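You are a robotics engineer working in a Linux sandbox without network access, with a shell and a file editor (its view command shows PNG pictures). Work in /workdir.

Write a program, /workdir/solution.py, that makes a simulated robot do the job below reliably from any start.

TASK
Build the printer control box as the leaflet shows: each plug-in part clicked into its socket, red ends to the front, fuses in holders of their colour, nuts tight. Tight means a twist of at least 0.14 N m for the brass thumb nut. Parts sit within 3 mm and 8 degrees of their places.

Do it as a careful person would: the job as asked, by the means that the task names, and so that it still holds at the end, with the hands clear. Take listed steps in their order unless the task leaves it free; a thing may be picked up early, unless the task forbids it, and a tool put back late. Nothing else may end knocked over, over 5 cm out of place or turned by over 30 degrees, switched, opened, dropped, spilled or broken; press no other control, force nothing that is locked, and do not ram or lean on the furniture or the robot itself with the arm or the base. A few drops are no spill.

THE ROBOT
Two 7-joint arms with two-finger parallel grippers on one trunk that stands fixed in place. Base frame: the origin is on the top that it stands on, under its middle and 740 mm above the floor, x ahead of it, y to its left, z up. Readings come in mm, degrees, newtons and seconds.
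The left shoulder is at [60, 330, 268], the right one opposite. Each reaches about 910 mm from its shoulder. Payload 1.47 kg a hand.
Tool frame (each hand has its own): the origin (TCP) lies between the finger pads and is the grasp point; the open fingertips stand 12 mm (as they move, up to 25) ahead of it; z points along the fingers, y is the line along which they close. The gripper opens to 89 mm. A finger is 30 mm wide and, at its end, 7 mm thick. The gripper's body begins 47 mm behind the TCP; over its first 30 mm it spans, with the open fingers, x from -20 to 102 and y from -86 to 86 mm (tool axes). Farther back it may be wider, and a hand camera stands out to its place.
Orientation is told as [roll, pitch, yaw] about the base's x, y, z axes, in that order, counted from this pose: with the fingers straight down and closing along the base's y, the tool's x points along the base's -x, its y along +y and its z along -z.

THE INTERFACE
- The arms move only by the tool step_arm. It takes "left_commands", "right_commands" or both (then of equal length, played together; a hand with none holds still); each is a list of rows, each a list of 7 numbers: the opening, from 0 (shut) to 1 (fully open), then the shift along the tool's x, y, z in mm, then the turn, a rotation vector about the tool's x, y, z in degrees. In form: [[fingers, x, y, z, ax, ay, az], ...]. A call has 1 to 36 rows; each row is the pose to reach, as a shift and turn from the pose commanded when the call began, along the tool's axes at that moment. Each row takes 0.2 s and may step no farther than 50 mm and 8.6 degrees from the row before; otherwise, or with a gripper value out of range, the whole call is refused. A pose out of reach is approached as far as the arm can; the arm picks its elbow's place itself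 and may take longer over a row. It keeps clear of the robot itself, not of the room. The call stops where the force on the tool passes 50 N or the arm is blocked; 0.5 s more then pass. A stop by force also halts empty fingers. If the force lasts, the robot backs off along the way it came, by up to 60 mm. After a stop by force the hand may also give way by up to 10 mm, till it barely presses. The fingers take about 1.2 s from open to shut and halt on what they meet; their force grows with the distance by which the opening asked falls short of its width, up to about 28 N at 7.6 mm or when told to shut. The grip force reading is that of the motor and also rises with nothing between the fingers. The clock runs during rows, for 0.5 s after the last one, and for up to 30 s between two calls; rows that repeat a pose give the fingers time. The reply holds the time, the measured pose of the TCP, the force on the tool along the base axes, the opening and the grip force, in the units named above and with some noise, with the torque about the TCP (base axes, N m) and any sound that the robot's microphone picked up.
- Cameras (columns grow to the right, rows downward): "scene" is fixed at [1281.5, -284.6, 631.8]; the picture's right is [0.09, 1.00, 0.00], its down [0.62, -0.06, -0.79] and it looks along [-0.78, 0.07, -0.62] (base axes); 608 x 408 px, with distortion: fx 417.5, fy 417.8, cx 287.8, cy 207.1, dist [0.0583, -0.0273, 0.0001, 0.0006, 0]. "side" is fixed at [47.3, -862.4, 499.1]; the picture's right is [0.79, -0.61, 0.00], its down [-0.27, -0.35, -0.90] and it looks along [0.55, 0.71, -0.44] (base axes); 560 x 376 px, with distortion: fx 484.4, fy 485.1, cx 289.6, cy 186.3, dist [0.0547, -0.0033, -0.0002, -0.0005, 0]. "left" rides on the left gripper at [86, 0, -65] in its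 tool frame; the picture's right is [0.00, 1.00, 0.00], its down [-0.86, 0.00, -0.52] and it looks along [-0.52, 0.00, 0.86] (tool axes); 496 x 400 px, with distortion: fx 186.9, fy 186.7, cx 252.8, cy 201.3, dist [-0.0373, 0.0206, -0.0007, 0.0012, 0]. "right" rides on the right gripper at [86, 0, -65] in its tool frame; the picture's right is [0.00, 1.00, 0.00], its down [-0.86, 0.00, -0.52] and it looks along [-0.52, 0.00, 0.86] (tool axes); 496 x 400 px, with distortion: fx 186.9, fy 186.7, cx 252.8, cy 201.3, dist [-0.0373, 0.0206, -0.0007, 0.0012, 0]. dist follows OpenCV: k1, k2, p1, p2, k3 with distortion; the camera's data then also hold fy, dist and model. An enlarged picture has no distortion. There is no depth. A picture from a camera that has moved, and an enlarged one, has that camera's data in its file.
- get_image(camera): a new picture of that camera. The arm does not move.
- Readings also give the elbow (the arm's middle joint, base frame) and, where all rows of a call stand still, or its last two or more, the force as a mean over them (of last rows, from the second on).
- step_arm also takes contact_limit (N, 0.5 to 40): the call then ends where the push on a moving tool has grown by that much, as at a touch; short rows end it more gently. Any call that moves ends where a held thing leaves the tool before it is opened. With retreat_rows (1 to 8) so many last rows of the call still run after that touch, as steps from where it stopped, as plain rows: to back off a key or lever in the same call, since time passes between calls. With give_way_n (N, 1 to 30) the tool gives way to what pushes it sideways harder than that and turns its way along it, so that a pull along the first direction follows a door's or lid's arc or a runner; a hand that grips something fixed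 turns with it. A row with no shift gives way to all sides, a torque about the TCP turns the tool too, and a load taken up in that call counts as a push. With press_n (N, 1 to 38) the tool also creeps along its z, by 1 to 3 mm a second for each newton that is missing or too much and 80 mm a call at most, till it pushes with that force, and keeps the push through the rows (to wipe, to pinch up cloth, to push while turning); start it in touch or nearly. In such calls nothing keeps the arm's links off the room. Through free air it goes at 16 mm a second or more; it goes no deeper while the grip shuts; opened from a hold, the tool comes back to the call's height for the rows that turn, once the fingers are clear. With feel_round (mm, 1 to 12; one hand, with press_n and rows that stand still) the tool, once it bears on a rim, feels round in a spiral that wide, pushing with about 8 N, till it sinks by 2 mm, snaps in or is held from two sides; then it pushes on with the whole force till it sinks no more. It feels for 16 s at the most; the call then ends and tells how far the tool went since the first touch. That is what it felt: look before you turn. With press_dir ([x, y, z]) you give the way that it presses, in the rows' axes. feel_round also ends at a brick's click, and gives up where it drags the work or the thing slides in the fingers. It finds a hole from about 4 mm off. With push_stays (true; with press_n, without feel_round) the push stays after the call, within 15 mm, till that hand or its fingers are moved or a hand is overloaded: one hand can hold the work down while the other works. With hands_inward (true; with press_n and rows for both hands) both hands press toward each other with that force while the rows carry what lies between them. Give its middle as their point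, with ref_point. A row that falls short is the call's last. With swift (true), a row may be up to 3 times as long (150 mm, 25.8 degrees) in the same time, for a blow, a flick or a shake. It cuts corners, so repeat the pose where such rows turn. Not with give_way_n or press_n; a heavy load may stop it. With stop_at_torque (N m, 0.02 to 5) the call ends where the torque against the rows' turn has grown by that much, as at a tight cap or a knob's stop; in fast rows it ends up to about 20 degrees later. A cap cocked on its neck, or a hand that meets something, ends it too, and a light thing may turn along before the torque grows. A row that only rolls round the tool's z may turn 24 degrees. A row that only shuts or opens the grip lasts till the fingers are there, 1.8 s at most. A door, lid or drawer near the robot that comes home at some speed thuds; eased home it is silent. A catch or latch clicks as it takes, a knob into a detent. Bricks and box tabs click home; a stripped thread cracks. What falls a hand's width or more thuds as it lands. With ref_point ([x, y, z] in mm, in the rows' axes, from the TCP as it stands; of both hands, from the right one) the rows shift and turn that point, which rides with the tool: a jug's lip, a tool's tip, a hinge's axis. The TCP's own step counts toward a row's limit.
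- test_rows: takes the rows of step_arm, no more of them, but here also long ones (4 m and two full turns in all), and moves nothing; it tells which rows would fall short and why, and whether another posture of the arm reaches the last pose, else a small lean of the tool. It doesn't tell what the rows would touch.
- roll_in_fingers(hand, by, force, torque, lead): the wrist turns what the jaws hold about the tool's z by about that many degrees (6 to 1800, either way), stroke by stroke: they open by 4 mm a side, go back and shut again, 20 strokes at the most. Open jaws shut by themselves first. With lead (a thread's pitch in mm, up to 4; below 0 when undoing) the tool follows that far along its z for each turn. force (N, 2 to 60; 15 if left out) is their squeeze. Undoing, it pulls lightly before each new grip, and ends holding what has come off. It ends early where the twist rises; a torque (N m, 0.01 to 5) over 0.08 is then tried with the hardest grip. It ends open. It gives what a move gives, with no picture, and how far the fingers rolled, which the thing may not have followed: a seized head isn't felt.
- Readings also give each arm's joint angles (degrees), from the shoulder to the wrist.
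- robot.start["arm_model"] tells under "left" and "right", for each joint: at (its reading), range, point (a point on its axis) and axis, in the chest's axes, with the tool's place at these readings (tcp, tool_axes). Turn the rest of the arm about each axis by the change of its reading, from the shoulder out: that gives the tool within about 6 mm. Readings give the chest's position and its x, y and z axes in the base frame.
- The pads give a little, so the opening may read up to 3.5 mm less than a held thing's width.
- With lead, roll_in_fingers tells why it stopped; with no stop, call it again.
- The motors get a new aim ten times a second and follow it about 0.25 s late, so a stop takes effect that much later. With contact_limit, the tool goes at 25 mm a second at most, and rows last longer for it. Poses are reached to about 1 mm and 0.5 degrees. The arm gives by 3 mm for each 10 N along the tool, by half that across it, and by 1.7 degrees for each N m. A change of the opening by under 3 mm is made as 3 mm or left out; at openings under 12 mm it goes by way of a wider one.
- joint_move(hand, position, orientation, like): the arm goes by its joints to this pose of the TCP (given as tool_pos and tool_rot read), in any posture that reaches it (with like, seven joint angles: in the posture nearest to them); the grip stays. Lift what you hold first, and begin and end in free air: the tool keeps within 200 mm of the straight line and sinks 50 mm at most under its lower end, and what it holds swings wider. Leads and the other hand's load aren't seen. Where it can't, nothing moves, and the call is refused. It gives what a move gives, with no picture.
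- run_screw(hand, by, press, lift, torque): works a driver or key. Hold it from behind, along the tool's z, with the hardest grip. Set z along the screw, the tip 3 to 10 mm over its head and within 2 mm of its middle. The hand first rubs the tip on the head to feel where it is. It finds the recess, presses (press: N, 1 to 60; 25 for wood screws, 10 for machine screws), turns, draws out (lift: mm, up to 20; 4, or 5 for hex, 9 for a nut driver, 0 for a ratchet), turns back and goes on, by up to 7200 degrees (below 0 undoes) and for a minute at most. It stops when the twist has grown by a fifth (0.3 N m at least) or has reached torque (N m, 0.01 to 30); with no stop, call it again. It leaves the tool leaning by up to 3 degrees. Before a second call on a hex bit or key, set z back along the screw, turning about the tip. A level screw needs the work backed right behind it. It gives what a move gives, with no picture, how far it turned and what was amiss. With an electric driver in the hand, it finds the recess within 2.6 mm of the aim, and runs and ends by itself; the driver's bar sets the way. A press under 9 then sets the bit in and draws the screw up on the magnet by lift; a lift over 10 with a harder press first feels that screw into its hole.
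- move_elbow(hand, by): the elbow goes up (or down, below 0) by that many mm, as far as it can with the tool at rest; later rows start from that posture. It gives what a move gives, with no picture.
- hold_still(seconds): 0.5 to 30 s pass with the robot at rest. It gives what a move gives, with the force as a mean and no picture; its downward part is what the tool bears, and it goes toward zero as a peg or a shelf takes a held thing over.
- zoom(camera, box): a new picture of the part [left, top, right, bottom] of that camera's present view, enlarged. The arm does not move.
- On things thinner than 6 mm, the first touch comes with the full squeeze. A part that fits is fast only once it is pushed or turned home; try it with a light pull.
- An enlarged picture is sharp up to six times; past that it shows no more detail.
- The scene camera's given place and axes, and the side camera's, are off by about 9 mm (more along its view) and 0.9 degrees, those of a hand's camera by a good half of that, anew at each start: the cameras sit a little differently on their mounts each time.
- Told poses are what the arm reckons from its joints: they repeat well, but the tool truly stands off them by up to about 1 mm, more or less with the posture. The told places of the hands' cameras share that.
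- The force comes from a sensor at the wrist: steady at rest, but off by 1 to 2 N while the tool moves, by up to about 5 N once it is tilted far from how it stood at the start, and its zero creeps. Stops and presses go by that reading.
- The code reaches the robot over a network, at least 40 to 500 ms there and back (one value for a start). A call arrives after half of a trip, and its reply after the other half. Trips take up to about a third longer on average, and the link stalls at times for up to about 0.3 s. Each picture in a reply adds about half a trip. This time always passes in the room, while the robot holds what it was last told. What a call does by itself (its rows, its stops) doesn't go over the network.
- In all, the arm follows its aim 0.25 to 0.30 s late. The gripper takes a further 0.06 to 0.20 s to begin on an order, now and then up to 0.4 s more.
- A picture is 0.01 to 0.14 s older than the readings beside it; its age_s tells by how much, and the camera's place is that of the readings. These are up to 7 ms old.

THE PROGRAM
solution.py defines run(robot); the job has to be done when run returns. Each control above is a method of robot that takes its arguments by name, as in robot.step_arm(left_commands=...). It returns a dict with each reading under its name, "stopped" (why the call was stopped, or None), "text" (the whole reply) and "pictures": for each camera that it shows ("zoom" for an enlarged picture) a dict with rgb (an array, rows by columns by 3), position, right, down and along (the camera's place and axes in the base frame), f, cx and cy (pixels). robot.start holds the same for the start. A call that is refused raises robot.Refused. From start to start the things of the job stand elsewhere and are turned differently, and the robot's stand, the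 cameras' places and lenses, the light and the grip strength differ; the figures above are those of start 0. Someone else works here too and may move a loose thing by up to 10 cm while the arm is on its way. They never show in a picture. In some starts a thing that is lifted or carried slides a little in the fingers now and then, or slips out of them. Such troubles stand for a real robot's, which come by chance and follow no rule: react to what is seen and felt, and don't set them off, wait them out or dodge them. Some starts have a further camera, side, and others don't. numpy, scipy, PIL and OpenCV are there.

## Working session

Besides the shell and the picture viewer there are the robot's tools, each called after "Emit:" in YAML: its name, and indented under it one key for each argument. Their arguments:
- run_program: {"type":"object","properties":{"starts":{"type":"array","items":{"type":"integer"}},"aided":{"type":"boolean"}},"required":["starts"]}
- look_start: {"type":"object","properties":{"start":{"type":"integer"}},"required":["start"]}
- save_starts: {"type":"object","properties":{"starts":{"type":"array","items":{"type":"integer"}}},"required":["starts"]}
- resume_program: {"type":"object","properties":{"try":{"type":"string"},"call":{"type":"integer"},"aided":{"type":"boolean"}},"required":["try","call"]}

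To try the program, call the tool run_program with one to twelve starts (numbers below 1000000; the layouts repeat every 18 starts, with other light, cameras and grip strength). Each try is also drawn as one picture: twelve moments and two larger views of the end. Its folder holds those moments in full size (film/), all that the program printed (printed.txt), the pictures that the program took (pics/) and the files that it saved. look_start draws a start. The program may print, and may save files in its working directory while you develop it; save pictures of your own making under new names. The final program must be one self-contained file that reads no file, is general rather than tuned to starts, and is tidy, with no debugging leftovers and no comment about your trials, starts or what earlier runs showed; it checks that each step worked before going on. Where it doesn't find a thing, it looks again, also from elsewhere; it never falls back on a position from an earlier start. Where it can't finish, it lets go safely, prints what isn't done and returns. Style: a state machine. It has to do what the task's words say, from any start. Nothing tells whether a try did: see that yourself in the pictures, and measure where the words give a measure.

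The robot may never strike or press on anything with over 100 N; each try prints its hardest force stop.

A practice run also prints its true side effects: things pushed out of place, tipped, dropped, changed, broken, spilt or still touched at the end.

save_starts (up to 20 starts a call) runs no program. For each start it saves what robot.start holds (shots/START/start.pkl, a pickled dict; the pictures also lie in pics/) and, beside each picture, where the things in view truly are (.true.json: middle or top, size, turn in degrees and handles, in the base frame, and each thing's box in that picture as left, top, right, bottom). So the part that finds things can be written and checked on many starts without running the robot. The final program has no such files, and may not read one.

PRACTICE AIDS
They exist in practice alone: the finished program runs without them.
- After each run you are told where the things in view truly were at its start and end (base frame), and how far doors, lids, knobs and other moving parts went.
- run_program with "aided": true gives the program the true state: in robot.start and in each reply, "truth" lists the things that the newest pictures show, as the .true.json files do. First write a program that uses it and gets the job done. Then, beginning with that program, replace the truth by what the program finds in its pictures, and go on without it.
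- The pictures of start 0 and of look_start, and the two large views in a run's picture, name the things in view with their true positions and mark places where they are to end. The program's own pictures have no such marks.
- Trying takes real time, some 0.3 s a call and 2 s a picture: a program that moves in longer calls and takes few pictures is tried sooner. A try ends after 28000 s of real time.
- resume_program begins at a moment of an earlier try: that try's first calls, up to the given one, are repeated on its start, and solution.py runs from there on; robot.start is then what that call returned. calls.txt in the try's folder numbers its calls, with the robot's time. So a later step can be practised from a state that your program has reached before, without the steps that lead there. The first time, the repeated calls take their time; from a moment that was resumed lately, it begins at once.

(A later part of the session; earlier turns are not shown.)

```bash
cd /workdir && wc -l src/*.py
```

```text
   104 src/a_base.py
    88 src/b_kin.py
   149 src/c_shapes.py
   124 src/d_models.py
   157 src/e_vision.py
    95 src/f_colour.py
    97 src/g_boxes.py
    90 src/g_kinds.py
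   154 src/h_search.py
   209 src/j_arm.py
    69 src/k_find.py
   240 src/l_bench.py
    91 src/m_eyes.py
   259 src/n_plan.py
   157 src/o_hands.py
   218 src/p_job.py
  2301 total
```

```bash
cd /workdir && cat src/n_plan.py
```

```text
# ----------------------------------------------------------------------------
# Planning: a grasp that suits both where a part lies and where it is to go
# ----------------------------------------------------------------------------
GAPS = ((5.0, 0.0), (3.2, 0.6), (2.2, 1.5))  # between pad and part while the hand is open, with their costs
RELEASE_GAP = 2.0
LEAST_OPENING = 12.5
HOVER = 32.0
STRAINS = (5, 10, 40)  # what is asked of the arm, at first and at the most


def opening_for(width, gap):
    return min(max(width + 2 * gap, LEAST_OPENING), FULL_OPENING)


def way_out(tool):
    """Upward, in the plane of the pads."""
    return unit(EZ - tool[2, 1] * tool[:3, 1])


def lean_of(tools):
    return np.degrees(np.arccos(np.clip(-tools[..., 2, 2], -1, 1)))


@dataclass(eq=False)
class Grasps:
    """All the ways to lay the pads on one handle with the tool turned one way; in the part's frame."""

    kind: Kind
    handle: Handle
    axes: np.ndarray

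    @cached_property
    def tool(self):
        return pose((self.handle.low + self.handle.high) / 2 - fingertip(self.handle.width) * self.axes[:, 2], self.axes)

    @cached_property
    def choices(self):
        """The shifts of the tool at which the pads hold enough of the handle and meet nothing else of the part; and their costs."""
        size, width = self.handle.high - self.handle.low, self.handle.width
        steps = [(np.arange(12) - 5.5) / 12 * side if k != self.handle.axis else (0,) for k, side in enumerate(size)]
        face, whole = lattice(*steps) @ self.axes, np.prod(size) / width
        offsets = lattice([x for x in range(-19, 20) if abs(x) > 11 or x % 2 == 0], (0,), np.arange(-9, 12, 0.7))
        covered = (np.abs(face[:, 0] - offsets[:, :1]) < PAD_HALF_WIDTH - 1) & (face[:, 2] < offsets[:, 2:] - 0.8)
        areas = covered.mean(1) * whole
        off_centre = np.abs(covered @ face[:, 0]) / np.maximum(covered.sum(1), 1)
        fingers = hand_boxes(width + 12, width + 0.9).grown((1.2, 0, 1.4)).at(self.tool)
        shifts = offsets @ self.axes.T
        good = (areas > 11) & (fingers.clearance(self.kind.boxes, shifts, 1.0) > 0)
        return shifts[good], (60 / np.maximum(areas, 1) + 0.1 * off_centre + 0.03 * np.abs(offsets[:, 0]))[good]


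@cache
def grasps_of(kind):
    found = []
    for handle, angle, sign in itertools.product(kind.handles, range(0, 360, 5), SIGNS):
        across = sign * np.eye(3)[handle.axis]
        along = turn(across, angle) @ np.eye(3)[handle.axis - 1]
        found.append(Grasps(kind, handle, np.column_stack([np.cross(across, along), across, along])))
    return found


@dataclass
class Move:
    """One carry of a part, from its pose to a target pose."""

    start: np.ndarray
    target: np.ndarray
    grasp: np.ndarray  # the tool in the part's frame
    width: float
    opening: float
    cost: float
    postures: tuple  # of the arm, at the start and at the target
    place: object = None  # the place that the part is fitted into; none where it is only set down


@dataclass
class Goal:
    """Poses, all with the same side up, in which a move may leave a part."""

    targets: np.ndarray
    costs: np.ndarray
    most_lean: float = 76.0
    place: object = None
    suits: object = field(default=lambda k: True)
    known: dict = field(default_factory=dict)  # postures and strains, by grasps


class Planner:
    def __init__(self, kinematics, bench, thing, most_strain=STRAINS[-1]):
        self.kinematics, self.bench, self.kind, self.most_strain = kinematics, bench, thing.kind, most_strain
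        self.standing = Boxes.join([bench.standing([thing]), bench.beyond])

    def crowding(self, hand, tool, shifts):
        """The cost of having the hand at each shift from a pose; without end where it does not fit."""
        hand = hand.at(tool)
        costs = np.full(len(shifts), np.inf)
        above = hand.clearance(self.bench.floor, shifts, 3.0)
        fits = above > 0.6
        if fits.any():
            room = hand.clearance(self.standing, shifts[fits], 7.0)
            costs[fits] = np.where(room > 1.0, 4 / np.maximum(room, 1) - 4 / 7 + 0.8 / above[fits], np.inf)
        return costs

    def arm_is_clear(self, joints):
        return link_boxes(self.kinematics.chain(joints)[0][0]).clearance(Boxes.join([self.standing, self.bench.floor]), enough=1.0)[0] > -15

    def take_costs(self, grasps, gripped, lying):
        """For each choice of the grasps: the cost of taking the part where it lies, and the opening to do it with."""
        shifts, costs = grasps.choices
        tool, width, shifts = gripped @ grasps.tool, grasps.handle.width, shifts @ gripped[:3, :3].T
        spans = [np.abs(apply(inverse(tool) @ T, self.kind.shape.hull)[:, 1]).max() for T in (lying, gripped)]
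        openings = np.array([opening_for(width, gap + max(spans[0] - spans[1], 0)) for gap, _ in GAPS]).round(1)
        each = np.full((len(GAPS), len(shifts)), np.inf)
        for k in reversed(range(len(GAPS))):
            each[k] = GAPS[k][1] + self.crowding(hand_boxes(openings[k], width, 6), tool, shifts)
            if each[k].min() == np.inf:
                break
        fingers, part = hand_boxes(openings[0]).at(tool), self.kind.boxes.at(lying)
        for rise in (5, 12, 20) if each.min() < np.inf else ():
            each[:, fingers.clearance(part, shifts + rise * way_out(tool), 1.0) < 0.6] = np.inf
        return costs + each.min(0), openings[each.argmin(0)]

    def release_costs(self, grasps, target):
        """For each choice of the grasps: the cost of letting the part go at a target."""
        hand = hand_boxes(grasps.handle.width + 2 * RELEASE_GAP, grasps.handle.width, 6)
        return self.crowding(hand, target @ grasps.tool, grasps.choices[0] @ target[:3, :3].T)

    def endings(self, goal, grasps, most_strain):
        """The targets of a goal to which the arm can bring the part with these grasps: each one's index, posture and cost."""
        if grasps not in goal.known:
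            samples = goal.targets[::1 if goal.place else 11]
            fits = len(grasps.choices[0]) and any(self.release_costs(grasps, target).min() < np.inf for target in samples)
            goal.known[grasps] = self.kinematics.take_up(goal.targets @ grasps.tool, 12.0) if fits else (None, goal.costs + np.inf)
        postures, strains = goal.known[grasps]
        return [(k, postures[k], strains[k] + goal.costs[k]) for k in np.nonzero(strains < most_strain)[0]]

    def search(self, start, goals, skews=(np.eye(3),), foresight=False):
        """The cheapest move from the start pose to one of the goals; a skew is a turn that the shutting fingers give the part.

        In foresight any move will do, but it has to leave the arm some slack.
        """
        most_strain, options = self.most_strain * (0.7 if foresight else 1), []
        alongs = np.array([grasps.axes[:, 2] for grasps in grasps_of(self.kind)])
        for spin, skew, goal in itertools.product(self.kind.spins, skews, goals):
            T = self.kind.turned(start, start[:3, :3].T @ skew @ start[:3, :3] @ spin)
            first, last = np.degrees(np.arccos(np.clip(-np.array([T[2, :3], goal.targets[0, 2, :3]]) @ alongs.T, -1, 1)))
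            costs = (first / 33) ** 2 + 2 * last / goal.most_lean + 3 * (last / goal.most_lean) ** 4 + angle_between(skew, np.eye(3)) / 5
            options += [(costs[k], grasps_of(self.kind)[k], T, goal) for k in np.nonzero((first < 78) & (last <= goal.most_lean + 1))[0]]
        options = [option for option in options if not foresight or self.endings(option[3], option[1], most_strain)]
        if not options:
            return None
        tools = [T @ grasps.tool for _, grasps, T, _ in options]
        postures, strains = self.kinematics.take_up(tools, 9.0)
        for mishap in self.bench.mishaps:
            if distance(mishap, start) < self.kind.shape.radius + 30:
                strains += [3 * (angle_between(mishap, tool) < 22) for tool in tools]
        bases, moves = strains + [cost + grasps.handle.cost for cost, grasps, *_ in options], []
        for index in [index for index in np.argsort(bases) if strains[index] < most_strain]:
            (_, grasps, T, goal), base, posture = options[index], bases[index], postures[index]
            if len(moves) >= (1 if foresight else 5) or any(move.cost < base + 1 for move in moves):
                break
            endings = sorted((cost + 0.002 * np.abs(end - posture).max(), k, end) for k, end, cost in self.endings(goal, grasps, most_strain))
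            if not endings or not self.arm_is_clear(posture):
                continue
            taking, openings = self.take_costs(grasps, T, start)
            for cost, k, end in itertools.islice((ending for ending in endings if taking.min() < np.inf and goal.suits(ending[1])), 25):
                target = goal.targets[k]
                total = taking + self.release_costs(grasps, target)
                grasp = shifted(grasps.tool, grasps.choices[0][total.argmin()])
                if total.min() < np.inf and self.arm_is_clear(end) and self.can_reach(T @ grasp, posture) and self.can_reach(target @ grasp, end):
                    moves.append(Move(T, target, grasp, grasps.handle.width, openings[total.argmin()], base + cost + total.min(),
                                      (posture, end), goal.place))
                    break
        return min(moves, key=lambda move: move.cost, default=None)

    def can_reach(self, tool, posture):
        outward = 6 * unit(tool[:3, 3] - self.kinematics.shoulder)
        return self.kinematics.solve([shifted(tool, outward + rise * way_out(tool)) for rise in (0, HOVER)], posture)[1].all()

    def fitted(self, place):
        targets = np.array([self.kind.turned(place.pose, axes) for axes in self.kind.symmetries])
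        return [Goal(group, np.zeros(len(group)), place.joint.most_lean, place) for group in np.split(targets, len(self.kind.tops))]

    @cached_property
    def spots(self):
        """Free spots on the kit board to set the part down on, with their costs."""
        radius = self.kind.shape.radius
        inset = 0.6 * radius + 12
        points = apply(self.bench.kit, lattice(*(np.arange(low + inset, high - inset, 10.0) for low, high in BOARD.T), (0,)))
        room = self.standing.distances(points + 3 * EZ).min(1) - radius
        reach = np.linalg.norm((points - self.kinematics.shoulder)[:, :2], axis=1)
        costs = np.where(room > 10, 40 / np.clip(room, 10, 50) + (np.maximum(np.abs(reach - 470) - 110, 0) / 70) ** 2, np.inf)
        for mishap in self.bench.mishaps:
            costs += 3 * (np.linalg.norm((points - mishap[:3, 3])[:, :2], axis=1) < 45)
        spots = []
        while costs.min() < 12 and len(spots) < 24:
            spots.append((points[costs.argmin()], costs.min()))
            costs = np.where(np.linalg.norm(points - spots[-1][0], axis=1) < 55, np.inf, costs)
        return spots

    def laid_down(self, ups, then=()):
        """For each of these sides, the goal of lying on a free spot with it up, so that one of the later goals is a move away."""
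        goals = []
        for up in ups if self.spots else ():
            targets, costs = [], []
            for (spot, cost), yaw in itertools.product(self.spots, range(0, 360, 20)):
                axes = turn(EZ, yaw) @ swing(up, EZ)
                heights = self.kind.shape.hull @ axes[2]
                targets.append(pose(spot - axes @ self.kind.shape.middle * (1, 1, 0) - heights.min() * EZ, axes))
                costs.append(cost + 0.5 * axes[:, 2] @ unit((spot - self.kinematics.shoulder) * (1, 1, 0)))
            goals.append(Goal(np.array(targets), np.array(costs) - min(costs)))
            if then:
                goals[-1].suits = cache(partial(self.leads_to, then, targets))
        return goals

    def leads_to(self, goals, starts, k):
        return self.search(starts[k], goals, foresight=True)

    def put_back(self, move, joints):
        """The move, ended on a free spot instead, with the part lying as it lay."""
        hand = hand_boxes(move.opening, move.width)
        for goal in self.laid_down([move.start[2, :3]]):
            ends, strains = self.kinematics.take_up(goal.targets @ move.grasp, 12.0)
            for k in np.argsort(goal.costs + strains + 0.01 * np.abs(ends - joints).max(1)):
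                if strains[k] < np.inf and hand.at(goal.targets[k] @ move.grasp).clearance(self.standing)[0] > 4 and self.arm_is_clear(ends[k]):
                    return replace(move, target=goal.targets[k], postures=(joints, ends[k]), place=None)
        return replace(move, target=move.start, postures=move.postures[::-1], place=None)

    def elsewhere(self, start, then=()):
        """A move to a free spot that leaves the part lying much as it does; it may turn as the fingers shut."""
        ups = sorted([*np.eye(3), *-np.eye(3)], key=lambda up: -up @ start[2, :3])
        for up in [up for up in ups if up @ start[2, :3] > 0.5]:
            skews = [turn(EZ, yaw) @ swing(start[:3, :3] @ up, EZ) for yaw in (0, -12, 12, -24, 24, -36, 36)]
            move = self.search(start, self.laid_down([up], () if up[2] < 0 else then), [np.eye(3)] + skews)
            if move:
                return move
        return None

    def plan(self, place, start):
        """The next move that brings the part nearer to its place."""
        fitted = self.fitted(place)
        move = self.search(start, fitted)
        if move:
            return move
        if "fuse" in self.kind.name:
            upright = ready = [goal for holder in self.bench.free_holders() for goal in self.fitted(holder)]
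        else:
            upright, ready = self.laid_down(self.kind.tops), self.laid_down(self.kind.tops, fitted)
        on_its_side = self.laid_down(self.kind.sides, fitted + upright)
        return self.search(start, ready) or self.search(start, on_its_side) or self.elsewhere(start, fitted + upright)


def next_move(kinematics, bench, thing, place):
    """A part's next move toward a place, or out of the way if it is not for that place; a detour is better than a contorted arm."""
    planners = (Planner(kinematics, bench, thing, most_strain) for most_strain in STRAINS)
    moves = (planner.plan(place, thing.pose) if thing.kind is place.kind else planner.elsewhere(thing.pose) for planner in planners)
    return next(filter(None, moves), None)
```

```bash
cd /workdir && cat src/a_base.py src/b_kin.py src/c_shapes.py src/d_models.py
```

```text
import itertools
import re
from collections import Counter
from contextlib import suppress
from dataclasses import dataclass, field, replace
from functools import cache, cached_property, lru_cache, partial

import cv2
import numpy as np
from scipy import ndimage
from scipy.linalg import block_diag
from scipy.optimize import least_squares
from scipy.spatial import ConvexHull
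from scipy.spatial.transform import Rotation

# ----------------------------------------------------------------------------
# Poses: 4 x 4 matrices, millimetres and degrees
# ----------------------------------------------------------------------------
EX, EY, EZ = np.eye(3)
DOWN = np.diag([-1.0, 1.0, -1.0])  # the tool's axes at roll = pitch = yaw = 0


def turn(axis, degrees):
    return Rotation.from_rotvec(np.asarray(axis, float) * np.radians(degrees)).as_matrix()


def pose(position=(0, 0, 0), axes=None):
    result = np.eye(4)
    result[:3, 3] = position
    if axes is not None:
        result[:3, :3] = axes
    return result


def inverse(T):
    return pose(-T[:3, :3].T @ T[:3, 3], T[:3, :3].T)


def apply(T, points):
    return np.asarray(points, float) @ T[:3, :3].T + T[:3, 3]


def shifted(T, offset):
    """T moved by an offset given in the base frame."""
    return pose(T[:3, 3] + offset, T[:3, :3])


def unit(v):
    return v / max(np.linalg.norm(v), 1e-9)


def turn_vector(axes):
    return Rotation.from_matrix(axes).as_rotvec(degrees=True)


def angle_between(A, B):
    cosine = (np.sum(A[:3, :3] * B[:3, :3]) - 1) / 2
    return np.degrees(np.arccos(np.clip(cosine, -1, 1)))


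def distance(A, B):
    return np.linalg.norm(A[:3, 3] - B[:3, 3])


def heading(v):
    return np.degrees(np.arctan2(v[1], v[0]))


def tilt_of(T):
    return np.degrees(np.arccos(np.clip(T[2, 2], -1, 1)))


def swing(a, b):
    """The smallest turn that takes direction a to direction b."""
    a, b = unit(np.asarray(a, float)), unit(np.asarray(b, float))
    axis = np.cross(a, b)
    if np.linalg.norm(axis) < 1e-6:
        axis = np.cross(a, EX if abs(a[0]) < 0.9 else EY)
    return turn(unit(axis), np.degrees(np.arccos(np.clip(a @ b, -1, 1))))


def between(A, B, share):
    step = turn_vector(A[:3, :3].T @ B[:3, :3])
    return pose(A[:3, 3] + share * (B[:3, 3] - A[:3, 3]), A[:3, :3] @ turn(step, share))


def nudge(step):
    """The pose for a small step: three shifts, then a turn vector in radians."""
    return pose(step[:3], Rotation.from_rotvec(step[3:6]).as_matrix())


def grid(xs, ys, z=0.0):
    x, y = np.meshgrid(xs, ys)
    return np.stack([x, y, np.broadcast_to(z, x.shape)], -1)


class Setback(Exception):
    """A step did not work out; the state machine decides what follows."""


class Lost(Setback):
    """The part is not where it should be, and has to be searched for."""


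# ----------------------------------------------------------------------------
# Arm kinematics
# ----------------------------------------------------------------------------
EASY_ANGLES = np.array([(-100, -25, -15, 45, -80, 15, -125), (100, 70, 15, 145, 80, 125, 125)])


class Kinematics:
    """Forward and inverse kinematics of one arm, for many postures at once."""

    def __init__(self, start, side):
        model = start["arm_model"][side]
        self.limits = np.array(model["range"], float)
        self.points, self.axes = np.zeros((7, 3)), np.zeros((7, 3))
        back = pose(start["chest position"], np.array(start["chest axes"]).T)
        for i, (point, axis, at) in enumerate(zip(model["point"], model["axis"], model["at"])):
            axis = unit(np.array(axis))
            self.points[i], self.axes[i] = apply(back, point), back[:3, :3] @ axis
            undo = turn(axis, -at)
            back = back @ pose(point - undo @ point, undo)
        self.tool_at_zero = back @ pose(model["tcp"], np.array(model["tool_axes"]).T)
        self.shoulder = self.points[0]
        self.cross = np.array([np.cross(np.eye(3), axis) for axis in self.axes])
        self.cross2 = self.cross @ self.cross

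    def chain(self, joints):
        """Joint points, joint axes and tool poses for rows of joint angles."""
        angles = np.radians(np.atleast_2d(joints))[:, :, None, None]
        turns = np.eye(3) + np.sin(angles) * self.cross + (1 - np.cos(angles)) * self.cross2
        count = len(turns)
        points, axes = np.empty((count, 7, 3)), np.empty((count, 7, 3))
        R, at = np.broadcast_to(np.eye(3), (count, 3, 3)), self.points[0]
        for i in range(7):
            at = at + R @ (self.points[i] - self.points[max(i - 1, 0)])
            points[:, i], axes[:, i] = at, R @ self.axes[i]
            R = R @ turns[:, i]
        tools = np.tile(np.eye(4), (count, 1, 1))
        tools[:, :3, :3] = R @ self.tool_at_zero[:3, :3]
        tools[:, :3, 3] = at + R @ (self.tool_at_zero[:3, 3] - self.points[6])
        return points, axes, tools

    def elbow_up(self, goals):
        """First guesses: upper arm and forearm in an upright plane with the elbow on top; the wrist does the rest."""
        upper, fore = np.linalg.norm(self.points[[3, 4]] - self.points[[1, 3]], axis=1)
        wrists = goals[:, :3, 3] - (self.tool_at_zero[2, 3] - self.points[4, 2]) * goals[:, :3, 2] - self.shoulder
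        zero, senses = self.tool_at_zero[:3, :3], np.sign(self.axes.sum(1))
        for _ in range(3):
            joints, span = np.zeros((len(goals), 7)), np.clip(np.linalg.norm(wrists, axis=1), 150, 630)
            rise = np.arctan2(wrists[:, 2], np.hypot(*wrists.T[:2])) + np.arccos((upper**2 + span**2 - fore**2) / (2 * upper * span))
            joints[:, 0] = heading(wrists.T)
            joints[:, 1] = 79.8 - np.degrees(rise)
            joints[:, 3] = 202.9 - np.degrees(np.arccos((upper**2 + fore**2 - span**2) / (2 * upper * fore)))
            rest = zero @ self.chain(joints * senses)[2][:, :3, :3].transpose(0, 2, 1) @ goals[:, :3, :3] @ zero.T
            bend = np.where(np.abs(heading(rest[:, :, 2].T)) < 125, 1, -1)
            joints[:, 4] = heading(bend * rest[:, :, 2].T)
            joints[:, 5] = bend * np.degrees(np.arccos(np.clip(rest[:, 2, 2], -1, 1)))
            joints[:, 6] = -heading(-bend * rest[:, 2].T)
            points, _, tools = self.chain(joints * senses)
            wrists = goals[:, :3, 3] - tools[:, :3, 3] + points[:, 4] - self.shoulder
        return joints * senses

    def solve(self, goals, seeds=None, rounds=9, margin=6.0):
        """Joint angles for each goal, and whether they reach it."""
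        goals = np.asarray(goals).reshape(-1, 4, 4)
        low, high = self.limits[:, 0] + margin, self.limits[:, 1] - margin
        joints = np.clip(self.elbow_up(goals) if seeds is None else np.broadcast_to(seeds, (len(goals), 7)), low, high)
        for k in range(rounds + 1):
            points, axes, tools = self.chain(joints)
            slip = Rotation.from_matrix(goals[:, :3, :3] @ tools[:, :3, :3].transpose(0, 2, 1)).as_rotvec()
            error = np.hstack([(goals[:, :3, 3] - tools[:, :3, 3]) / 300, slip])
            size = np.linalg.norm(error, axis=1)
            if k == rounds or size.max() < 2e-4:
                break
            J = np.concatenate([np.cross(axes, tools[:, None, :3, 3] - points) / 300, axes], 2)
            J *= ((joints > low) & (joints < high))[:, :, None]
            gram = J.transpose(0, 2, 1) @ J + (1e-4 + 0.03 * size)[:, None, None] * np.eye(6)
            step = np.degrees(J @ np.linalg.solve(gram, error[:, :, None]))[:, :, 0]
            joints = np.clip(joints + step * np.minimum(1, 25 / (np.abs(step).max(1, keepdims=True) + 1e-9)), low, high)
        return joints, size < 2e-3

    def take_up(self, goals, margin):
        """A posture for each goal, and its strain: how folded, stretched or twisted it is; without end where it is out of reach."""
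        joints, reached = self.solve(goals, margin=margin)
        beyond = np.maximum(np.maximum(EASY_ANGLES[0] - joints, joints - EASY_ANGLES[1]), 0)
        cramped = np.maximum(23 - np.abs(joints[:, 4:, None] - self.limits[4:]).min(2), 0)
        strains = np.sum((beyond / (15, 15, 15, 14, 50, 60, 35)) ** 2, axis=1) + np.sum((cramped / (5, 5, 9)) ** 2, axis=1)
        return joints, np.where(reached, strains, np.inf)


# ----------------------------------------------------------------------------
# Shapes: unions of convex solids, with points on their edges and faces
# ----------------------------------------------------------------------------
@dataclass
class Solid:
    corners: np.ndarray
    stuff: str


def block(stuff, xs, ys, zs, bevel=0.0):
    """A box with optional bevelled edges; a single number is a size about zero."""
    spans = np.array([(-s / 2, s / 2) if np.isscalar(s) else s for s in (xs, ys, zs)], float)
    corners = np.array(list(itertools.product(*spans)))
    if bevel:
        inward = bevel * np.sign(spans.mean(1) - corners)
        corners = np.vstack([corners + inward * (1 - axis) for axis in np.eye(3)])
    return Solid(corners, stuff)


def prism(stuff, axis, span, outline):
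    """A convex outline, given in the two other axes, drawn out along an axis."""
    span = (-span / 2, span / 2) if np.isscalar(span) else span
    return Solid(np.array([np.insert(np.array(p, float), axis, s) for s in span for p in outline]), stuff)


def rod(stuff, centre, radius, span, axis=2, sides=16):
    angles = np.arange(sides) * 2 * np.pi / sides
    radius *= 2 / (1 + np.cos(np.pi / sides))
    return prism(stuff, axis, span, np.array(centre) + radius * np.c_[np.cos(angles), np.sin(angles)])


def collar(stuff, centre, inner, wall, zs, bevel, gap=0.0, front=None):
    """Four walls round an opening, bevelled at its mouth; a gap in the front wall is a keyway."""
    (x, y), (a, b), (z0, z1) = centre, np.array(inner) / 2, zs

    def profile(at, half, sign):
        steps = [(0, z0), (wall, z0), (wall, z1), (bevel, z1), (0, z1 - bevel * np.sign(z1 - z0))]
        return [(at + sign * (half + d), z) for d, z in steps]

    walls = [prism(stuff, 1, (y - b - wall, y + b + wall), profile(x, a, sign)) for sign in (-1, 1)]
    walls.append(prism(stuff, 0, (x - a, x + a), profile(y, b, 1)))
    spans = [(x - a, x - gap / 2), (x + gap / 2, x + a)] if gap else [(x - a, x + a)]
    return walls + [prism(front or stuff, 0, span, profile(y, b, -1)) for span in spans]


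def face_planes(corners):
    planes = []
    for plane in ConvexHull(corners).equations:
        if not planes or np.max(np.array(planes)[:, :3] @ plane[:3]) < 0.99999:
            planes.append(plane)
    return np.array(planes)


def evenly(weights, count):
    """Indices drawn at even steps, each in proportion to its weight."""
    return np.searchsorted(np.cumsum(weights), (np.arange(count) + 0.5) * np.sum(weights) / max(count, 1))


class Shape:
    """What a thing looks like: its solids, and points along the edges that can show."""

    def __init__(self, solids, spacing=1.5):
        self.solids = solids
        self.faces = [face_planes(solid.corners) for solid in solids]
        self.planes = np.vstack(self.faces).astype(np.float32)
        self.first_plane = np.cumsum([0] + [len(f) for f in self.faces[:-1]])
        corners = np.vstack([solid.corners for solid in solids])
        self.hull = corners[ConvexHull(corners).vertices]
        self.low, self.high = corners.min(0), corners.max(0)
        self.middle = (self.low + self.high) / 2
        self.radius = np.linalg.norm(self.hull - self.middle, axis=1).max()
        self.stuffs, self.spacing = sorted({solid.stuff for solid in solids}), spacing
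        self.contrast = 1.3 if self.stuffs == ["black"] else 4.0  # of an edge that counts as half seen
        self._sample_edges(spacing)
        self._sample_faces(self.radius / 14)

    def inside(self, points):
        """For each point and each solid, whether the point lies in it."""
        depth = points.astype(np.float32) @ self.planes[:, :3].T + self.planes[:, 3]
        return np.maximum.reduceat(depth, self.first_plane, axis=1) < 0

    def _sample_edges(self, spacing):
        rows = []
        for index, (solid, planes) in enumerate(zip(self.solids, self.faces)):
            on = np.abs(solid.corners @ planes[:, :3].T + planes[:, 3]) < 1e-4
            for f, g in zip(*np.nonzero(np.triu(on.T.astype(int) @ on, 1) == 2)):
                a, b = solid.corners[on[:, f] & on[:, g]]
                length = np.linalg.norm(b - a)
                count = int(length / spacing + 0.7)
                rows += [[*(a + (b - a) * (k + 0.5) / count), *((b - a) / length), *planes[f, :3], *planes[g, :3], index]
                         for k in range(count)]
        rows = np.array(rows)
        points, first, second = rows[:, :3], rows[:, 6:9], rows[:, 9:12]
        stuffs = np.array([solid.stuff for solid in self.solids])
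        alike = stuffs[rows[:, 12].astype(int), None] == stuffs
        bend = np.sum(first * second, 1, keepdims=True)
        over = [self.inside(points + 0.06 * n - 0.12 * (m - bend * n)) for n, m in ((first, second), (second, first))]
        past = [self.inside(points - 0.02 * n + 0.12 * (m - bend * n)) for n, m in ((first, second), (second, first))]
        covered = self.inside(points + 0.06 * (first + second)).any(1)
        flush = ~covered & ((past[0] & alike).any(1) | (past[1] & alike).any(1))
        keep = ~flush & ~(over[0].any(1) & over[1].any(1))
        self.edge_points, self.edge_ways = points[keep], rows[keep, 3:6]
        self.edge_normals = np.stack([first[keep], second[keep]])
        self.edge_soft = bend[keep, 0] > 0.9
        self.edge_solid = rows[keep, 12].astype(int)

    def _sample_faces(self, spacing):
        points, normals, stuffs = [], [], []
        for solid in self.solids:
            hull = ConvexHull(solid.corners)
            a, b, c = solid.corners[hull.simplices].transpose(1, 0, 2)
            areas = np.linalg.norm(np.cross(b - a, c - a), axis=1) / 2
            chosen = evenly(areas, round(areas.sum() / spacing**2))
            u, v = (np.arange(len(chosen))[:, None] * step % 1 for step in (0.7549, 0.5698))
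            points.append(a[chosen] + np.sqrt(u) * ((b - a)[chosen] + v * (c - b)[chosen]))
            normals.append(hull.equations[chosen, :3])
            stuffs += [self.stuffs.index(solid.stuff)] * len(chosen)
        points, normals = np.vstack(points), np.vstack(normals)
        bare = ~self.inside(points + 0.02 * normals).any(1)
        self.face_points, self.face_normals, self.face_stuffs = points[bare], normals[bare], np.array(stuffs)[bare]
        self.face_area = spacing**2

    def hides(self, points, eye, grow=-0.03):
        """Whether the shape lies between each point and the eye (all in the shape's frame)."""
        start = points.astype(np.float32) @ self.planes[:, :3].T + (self.planes[:, 3] - np.float32(grow))
        end = self.planes[:, :3] @ eye.astype(np.float32) + (self.planes[:, 3] - np.float32(grow))
        with np.errstate(divide="ignore", invalid="ignore"):
            crossing = start / (start - end)
        entering = start >= end
        enter = np.maximum.reduceat(np.where(entering, crossing, 0), self.first_plane, axis=1)
        leave = np.minimum.reduceat(np.where(entering, 1, crossing), self.first_plane, axis=1)
        return (np.maximum(enter, 0) < np.minimum(leave, 1)).any(1)

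    def seen_faces(self, eye):
        """The face points that an eye sees, and the area that each stands for."""
        sight = eye - self.face_points
        facing = np.sum(self.face_normals * sight, 1) / np.linalg.norm(sight, axis=1)
        chosen = np.nonzero(facing > 0)[0]
        chosen = chosen[~self.hides(self.face_points[chosen], eye, -0.01)]
        return chosen, facing[chosen] * self.face_area

    def seen_edges(self, eye):
        sight = eye - self.edge_points
        sight /= np.linalg.norm(sight, axis=1, keepdims=True)
        facing = np.sum(self.edge_normals * sight, 2) > 0
        chosen = np.nonzero(np.where(self.edge_soft, facing[0] != facing[1], facing.any(0)))[0]
        return chosen[~self.hides(self.edge_points[chosen], eye)]


# ----------------------------------------------------------------------------
# The kit: its parts, and their places as the leaflet shows them.
# Every part's frame has its origin under its foot, z up and -y to the front.
# ----------------------------------------------------------------------------
SIGNS = (-1, 1)
BOARD = np.array([(-370.0, -130.0), (370.0, 170.0)])  # the kit board's corners, from the box's middle
BOARD_THICKNESS = 12.0
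FUSE_HOLDERS = [(135, -66), (185, -66)]  # on the kit board
MAINBOARD_RISE = 8.0  # of its supports on the kit board
MAINBOARD_STAND = block("", (-273, -137), (59, 151), (0, MAINBOARD_RISE - 1))
PCB_TOP = 1.6
PLUG_HEIGHT = 7.0
PINS = [(62, -40), (-62, -40), (-62, 40), (62, 28)]
STUDS = [(-79, 36), (79, -36)]
NOTCHES = [(-88.5, -12), (88.5, 12)]
SOCKETS = {"driver": [(x, 27) for x in (-46, -23, 0, 23, 46)], "relay": [(44, -3)], "wifi": [(-46, -3)],
           "terminal": [(x, -33) for x in (-43, -19, 5)], "yellow fuse": [(48, -31)], "red fuse": [(29, -31)]}


def plug(stuff, width, depth, keyed=False):
    corners = [(sx * (width / 2 - inset), sy * (depth / 2 - inset), z)
               for sx in SIGNS for sy in SIGNS for inset, z in ((0.7, 0), (0, 0.7), (0, PLUG_HEIGHT + 0.4))]
    key = [block(stuff, 2.6, (-depth / 2 - 1.8, -depth / 2), (0.6, PLUG_HEIGHT))] if keyed else []
    return [Solid(np.array(corners), stuff)] + key


def driver_solids():
    fins = [block("blue", (x - 0.7, x + 0.7), 12.9, (11.8, 21.7)) for x in np.linspace(-5.8, 5.8, 5)]
    return plug("black", 13, 18, True) + fins + [
        block("white", 15, (-7, 10.3), (7, 8.6)), block("red", 15, (-10.9, -7), (7, 9.1)), block("blue", 13, 12.9, (8.6, 11.8))]


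def terminal_solids():
    screws = [rod("metal", (x, 0), 1.9, (20, 21.05)) for x in (-3.8, 3.8)]
    mouths = [block("black", (x - 2.6, x + 2.6), (-6.1, -5), (9.5, 14.5)) for x in (-3.8, 3.8)]
    return plug("green", 13, 9, True) + [block("green", 15, 12, (7, 21), 0.8)] + screws + mouths


def relay_solids():
    return plug("black", 16, 12) + [block("blue", 19, 15, (7, 22), 0.6)]


def wifi_solids():
    tracks = [block("brass", (x - 0.5, x + 0.5), 12, (8, 8.65)) for x in (-11, -9, -7)]
    return plug("black", 18, 11, True) + tracks + [
        block("purple", 24.8, 15.9, (7, 8.6)), block("metal", (-4.5, 11.5), 13, (8, 17.5), 0.5)]


def fuse_solids(colour):
    return [block(colour, 5.5, 19, (6.8, 20), 0.8)] + [block("metal", 0.8, (y - 2.6, y + 2.6), (0, 7.5)) for y in (-4.6, 4.6)]


def grommet_solids():
    outline = [(1.85, 21.7), (6, 21.7), (6, 0), (3.2, 0), (1.85, 1.4)]
    flanges = [prism("black", 1, 23.6, [(sign * x, z) for x, z in outline]) for sign in SIGNS]
    eye = [rod("black", (0, 12.75), 5.65, 13.3, axis=0, sides=20), rod("black", (0, 12.75), 3.35, 13.5, axis=0)]
    return flanges + eye + [block("black", 5, 15.4, (4.2, 21.7))]


def fan_solids():
    outline = [(sx * x, sy * y) for sx in SIGNS for sy in SIGNS for x, y in ((20, 18), (18, 20))]
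    marks = [rod("metal", (16 * sx, 16 * sy), 1.4, (19, 20.05)) for sx in SIGNS for sy in SIGNS]
    return marks + [prism("black", 2, (0, 20), outline), rod("white", (0, 0), 7.7, (19, 20.2), sides=24),
                    rod("black", (0, 0), 18.4, (19, 20.1), sides=32)]


def guard_solids():
    bars = [prism("yellow", 2, (6.5, 8.95), [(sign * x, y) for x, y in ((-21, -19.4), (-19.4, -21), (21, 19.4), (19.4, 21))])
            for sign in SIGNS]
    rings = [prism("yellow", 2, (6.5, 8.95), [(radius + 0.95 * u) * turn(EZ, angle + 11.25 * v)[:2, 0] for u in SIGNS for v in SIGNS])
             for radius in (6.1, 11.6, 17.2) for angle in np.arange(0, 360, 22.5)]
    return collar("yellow", (0, 0), (40.6, 40.6), 3.2, (9, 0), 0.8) + bars + rings


def nut_solids():
    return [rod("brass", (0, 0), 9.6, (0, 12), sides=24), rod("black", (0, 0), 2.8, (-0.05, 12.05))]


def lid_solids():
    skirts = [block("grey", 173, sorted((52 * sign, 55 * sign)), (0, 30)) for sign in SIGNS]
    holes = [rod("hole", stud, 3.5, (32, 33.05)) for stud in STUDS] + [rod("hole", (0, 0), 17.5, (32, 33.05), sides=24)]
    return [block("grey", 180, 110, (30, 33))] + skirts + holes + collar("grey", (0, 0), (40.6, 40.6), 3.1, (33, 43), 1.2)


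def mainboard_solids():
    zs = (PCB_TOP, PCB_TOP + 6)
    solids = [block("green", 136, 92, (0, PCB_TOP)), block("metal", 36, (-9, 3), (PCB_TOP, 5))]
    solids += [block("metal", (x - 1, x + 1), (-9, 3), (5, 21.6)) for x in np.linspace(-17, 17, 9)]
    solids += collar("blue", *SOCKETS["relay"], (16.6, 12.6), 2.1, zs, 0.8)
    solids += collar("purple", *SOCKETS["wifi"], (18.6, 11.6), 2.1, zs, 0.8, 4)
    for at in SOCKETS["driver"]:
        solids += collar("black", at, (13.6, 18.6), 2.1, zs, 0.8, 4, "red")
    for at in SOCKETS["terminal"]:
        solids += collar("green", at, (13.6, 9.6), 2.1, zs, 0.8, 4)
    for colour in ("yellow", "red"):
        solids += collar(colour, *SOCKETS[f"{colour} fuse"], (3.6, 15.1), 2.6, (PCB_TOP, PCB_TOP + 6.5), 1.0)
    for at in PINS:
        solids += [rod("brass", at, 4, (1, PCB_TOP + 0.04)), rod("hole", at, 2.35, (1, PCB_TOP + 0.08))]
    return solids


def box_walls():
    walls = []
    for sign in SIGNS:
        xs, notch = sorted((87 * sign, 90 * sign)), 12 * sign
        walls += [block("orange", 174, sorted((52 * sign, 55 * sign)), (0, 16)), block("orange", xs, (notch - 8, notch + 8), (0, 28))]
        walls += [prism("orange", 0, xs, [(55 * u, 0), (55 * u, 46), (notch + 10 * u, 46), (notch + 8 * u, 44), (notch + 8 * u, 0)])
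                  for u in SIGNS]
        walls += [block("black", 195.2, sorted((55 * sign, 62.6 * sign)), (0, 3.9)),
                  block("black", sorted((90 * sign, 97.6 * sign)), 110, (0, 3.9))]
    for stud in STUDS:
        walls += [rod("orange", stud, 7, (4, 46)), rod("metal", stud, 2.5, (46, 61))]
    return walls + [block("orange", 174, 104, (0, 4))]


def fuse_holders():
    return [wall for at in FUSE_HOLDERS for wall in collar("black", at, (4, 15.4), 3, (0, 5.5), 0.8)]


def box_bosses():
    return ([rod("orange", at, 4.5, (4, 10)) for at in PINS + [(20, 0), (-20, 0), (62, 41)]]
            + [rod("orange", at, 1.9, (10, 16)) for at in PINS])
```

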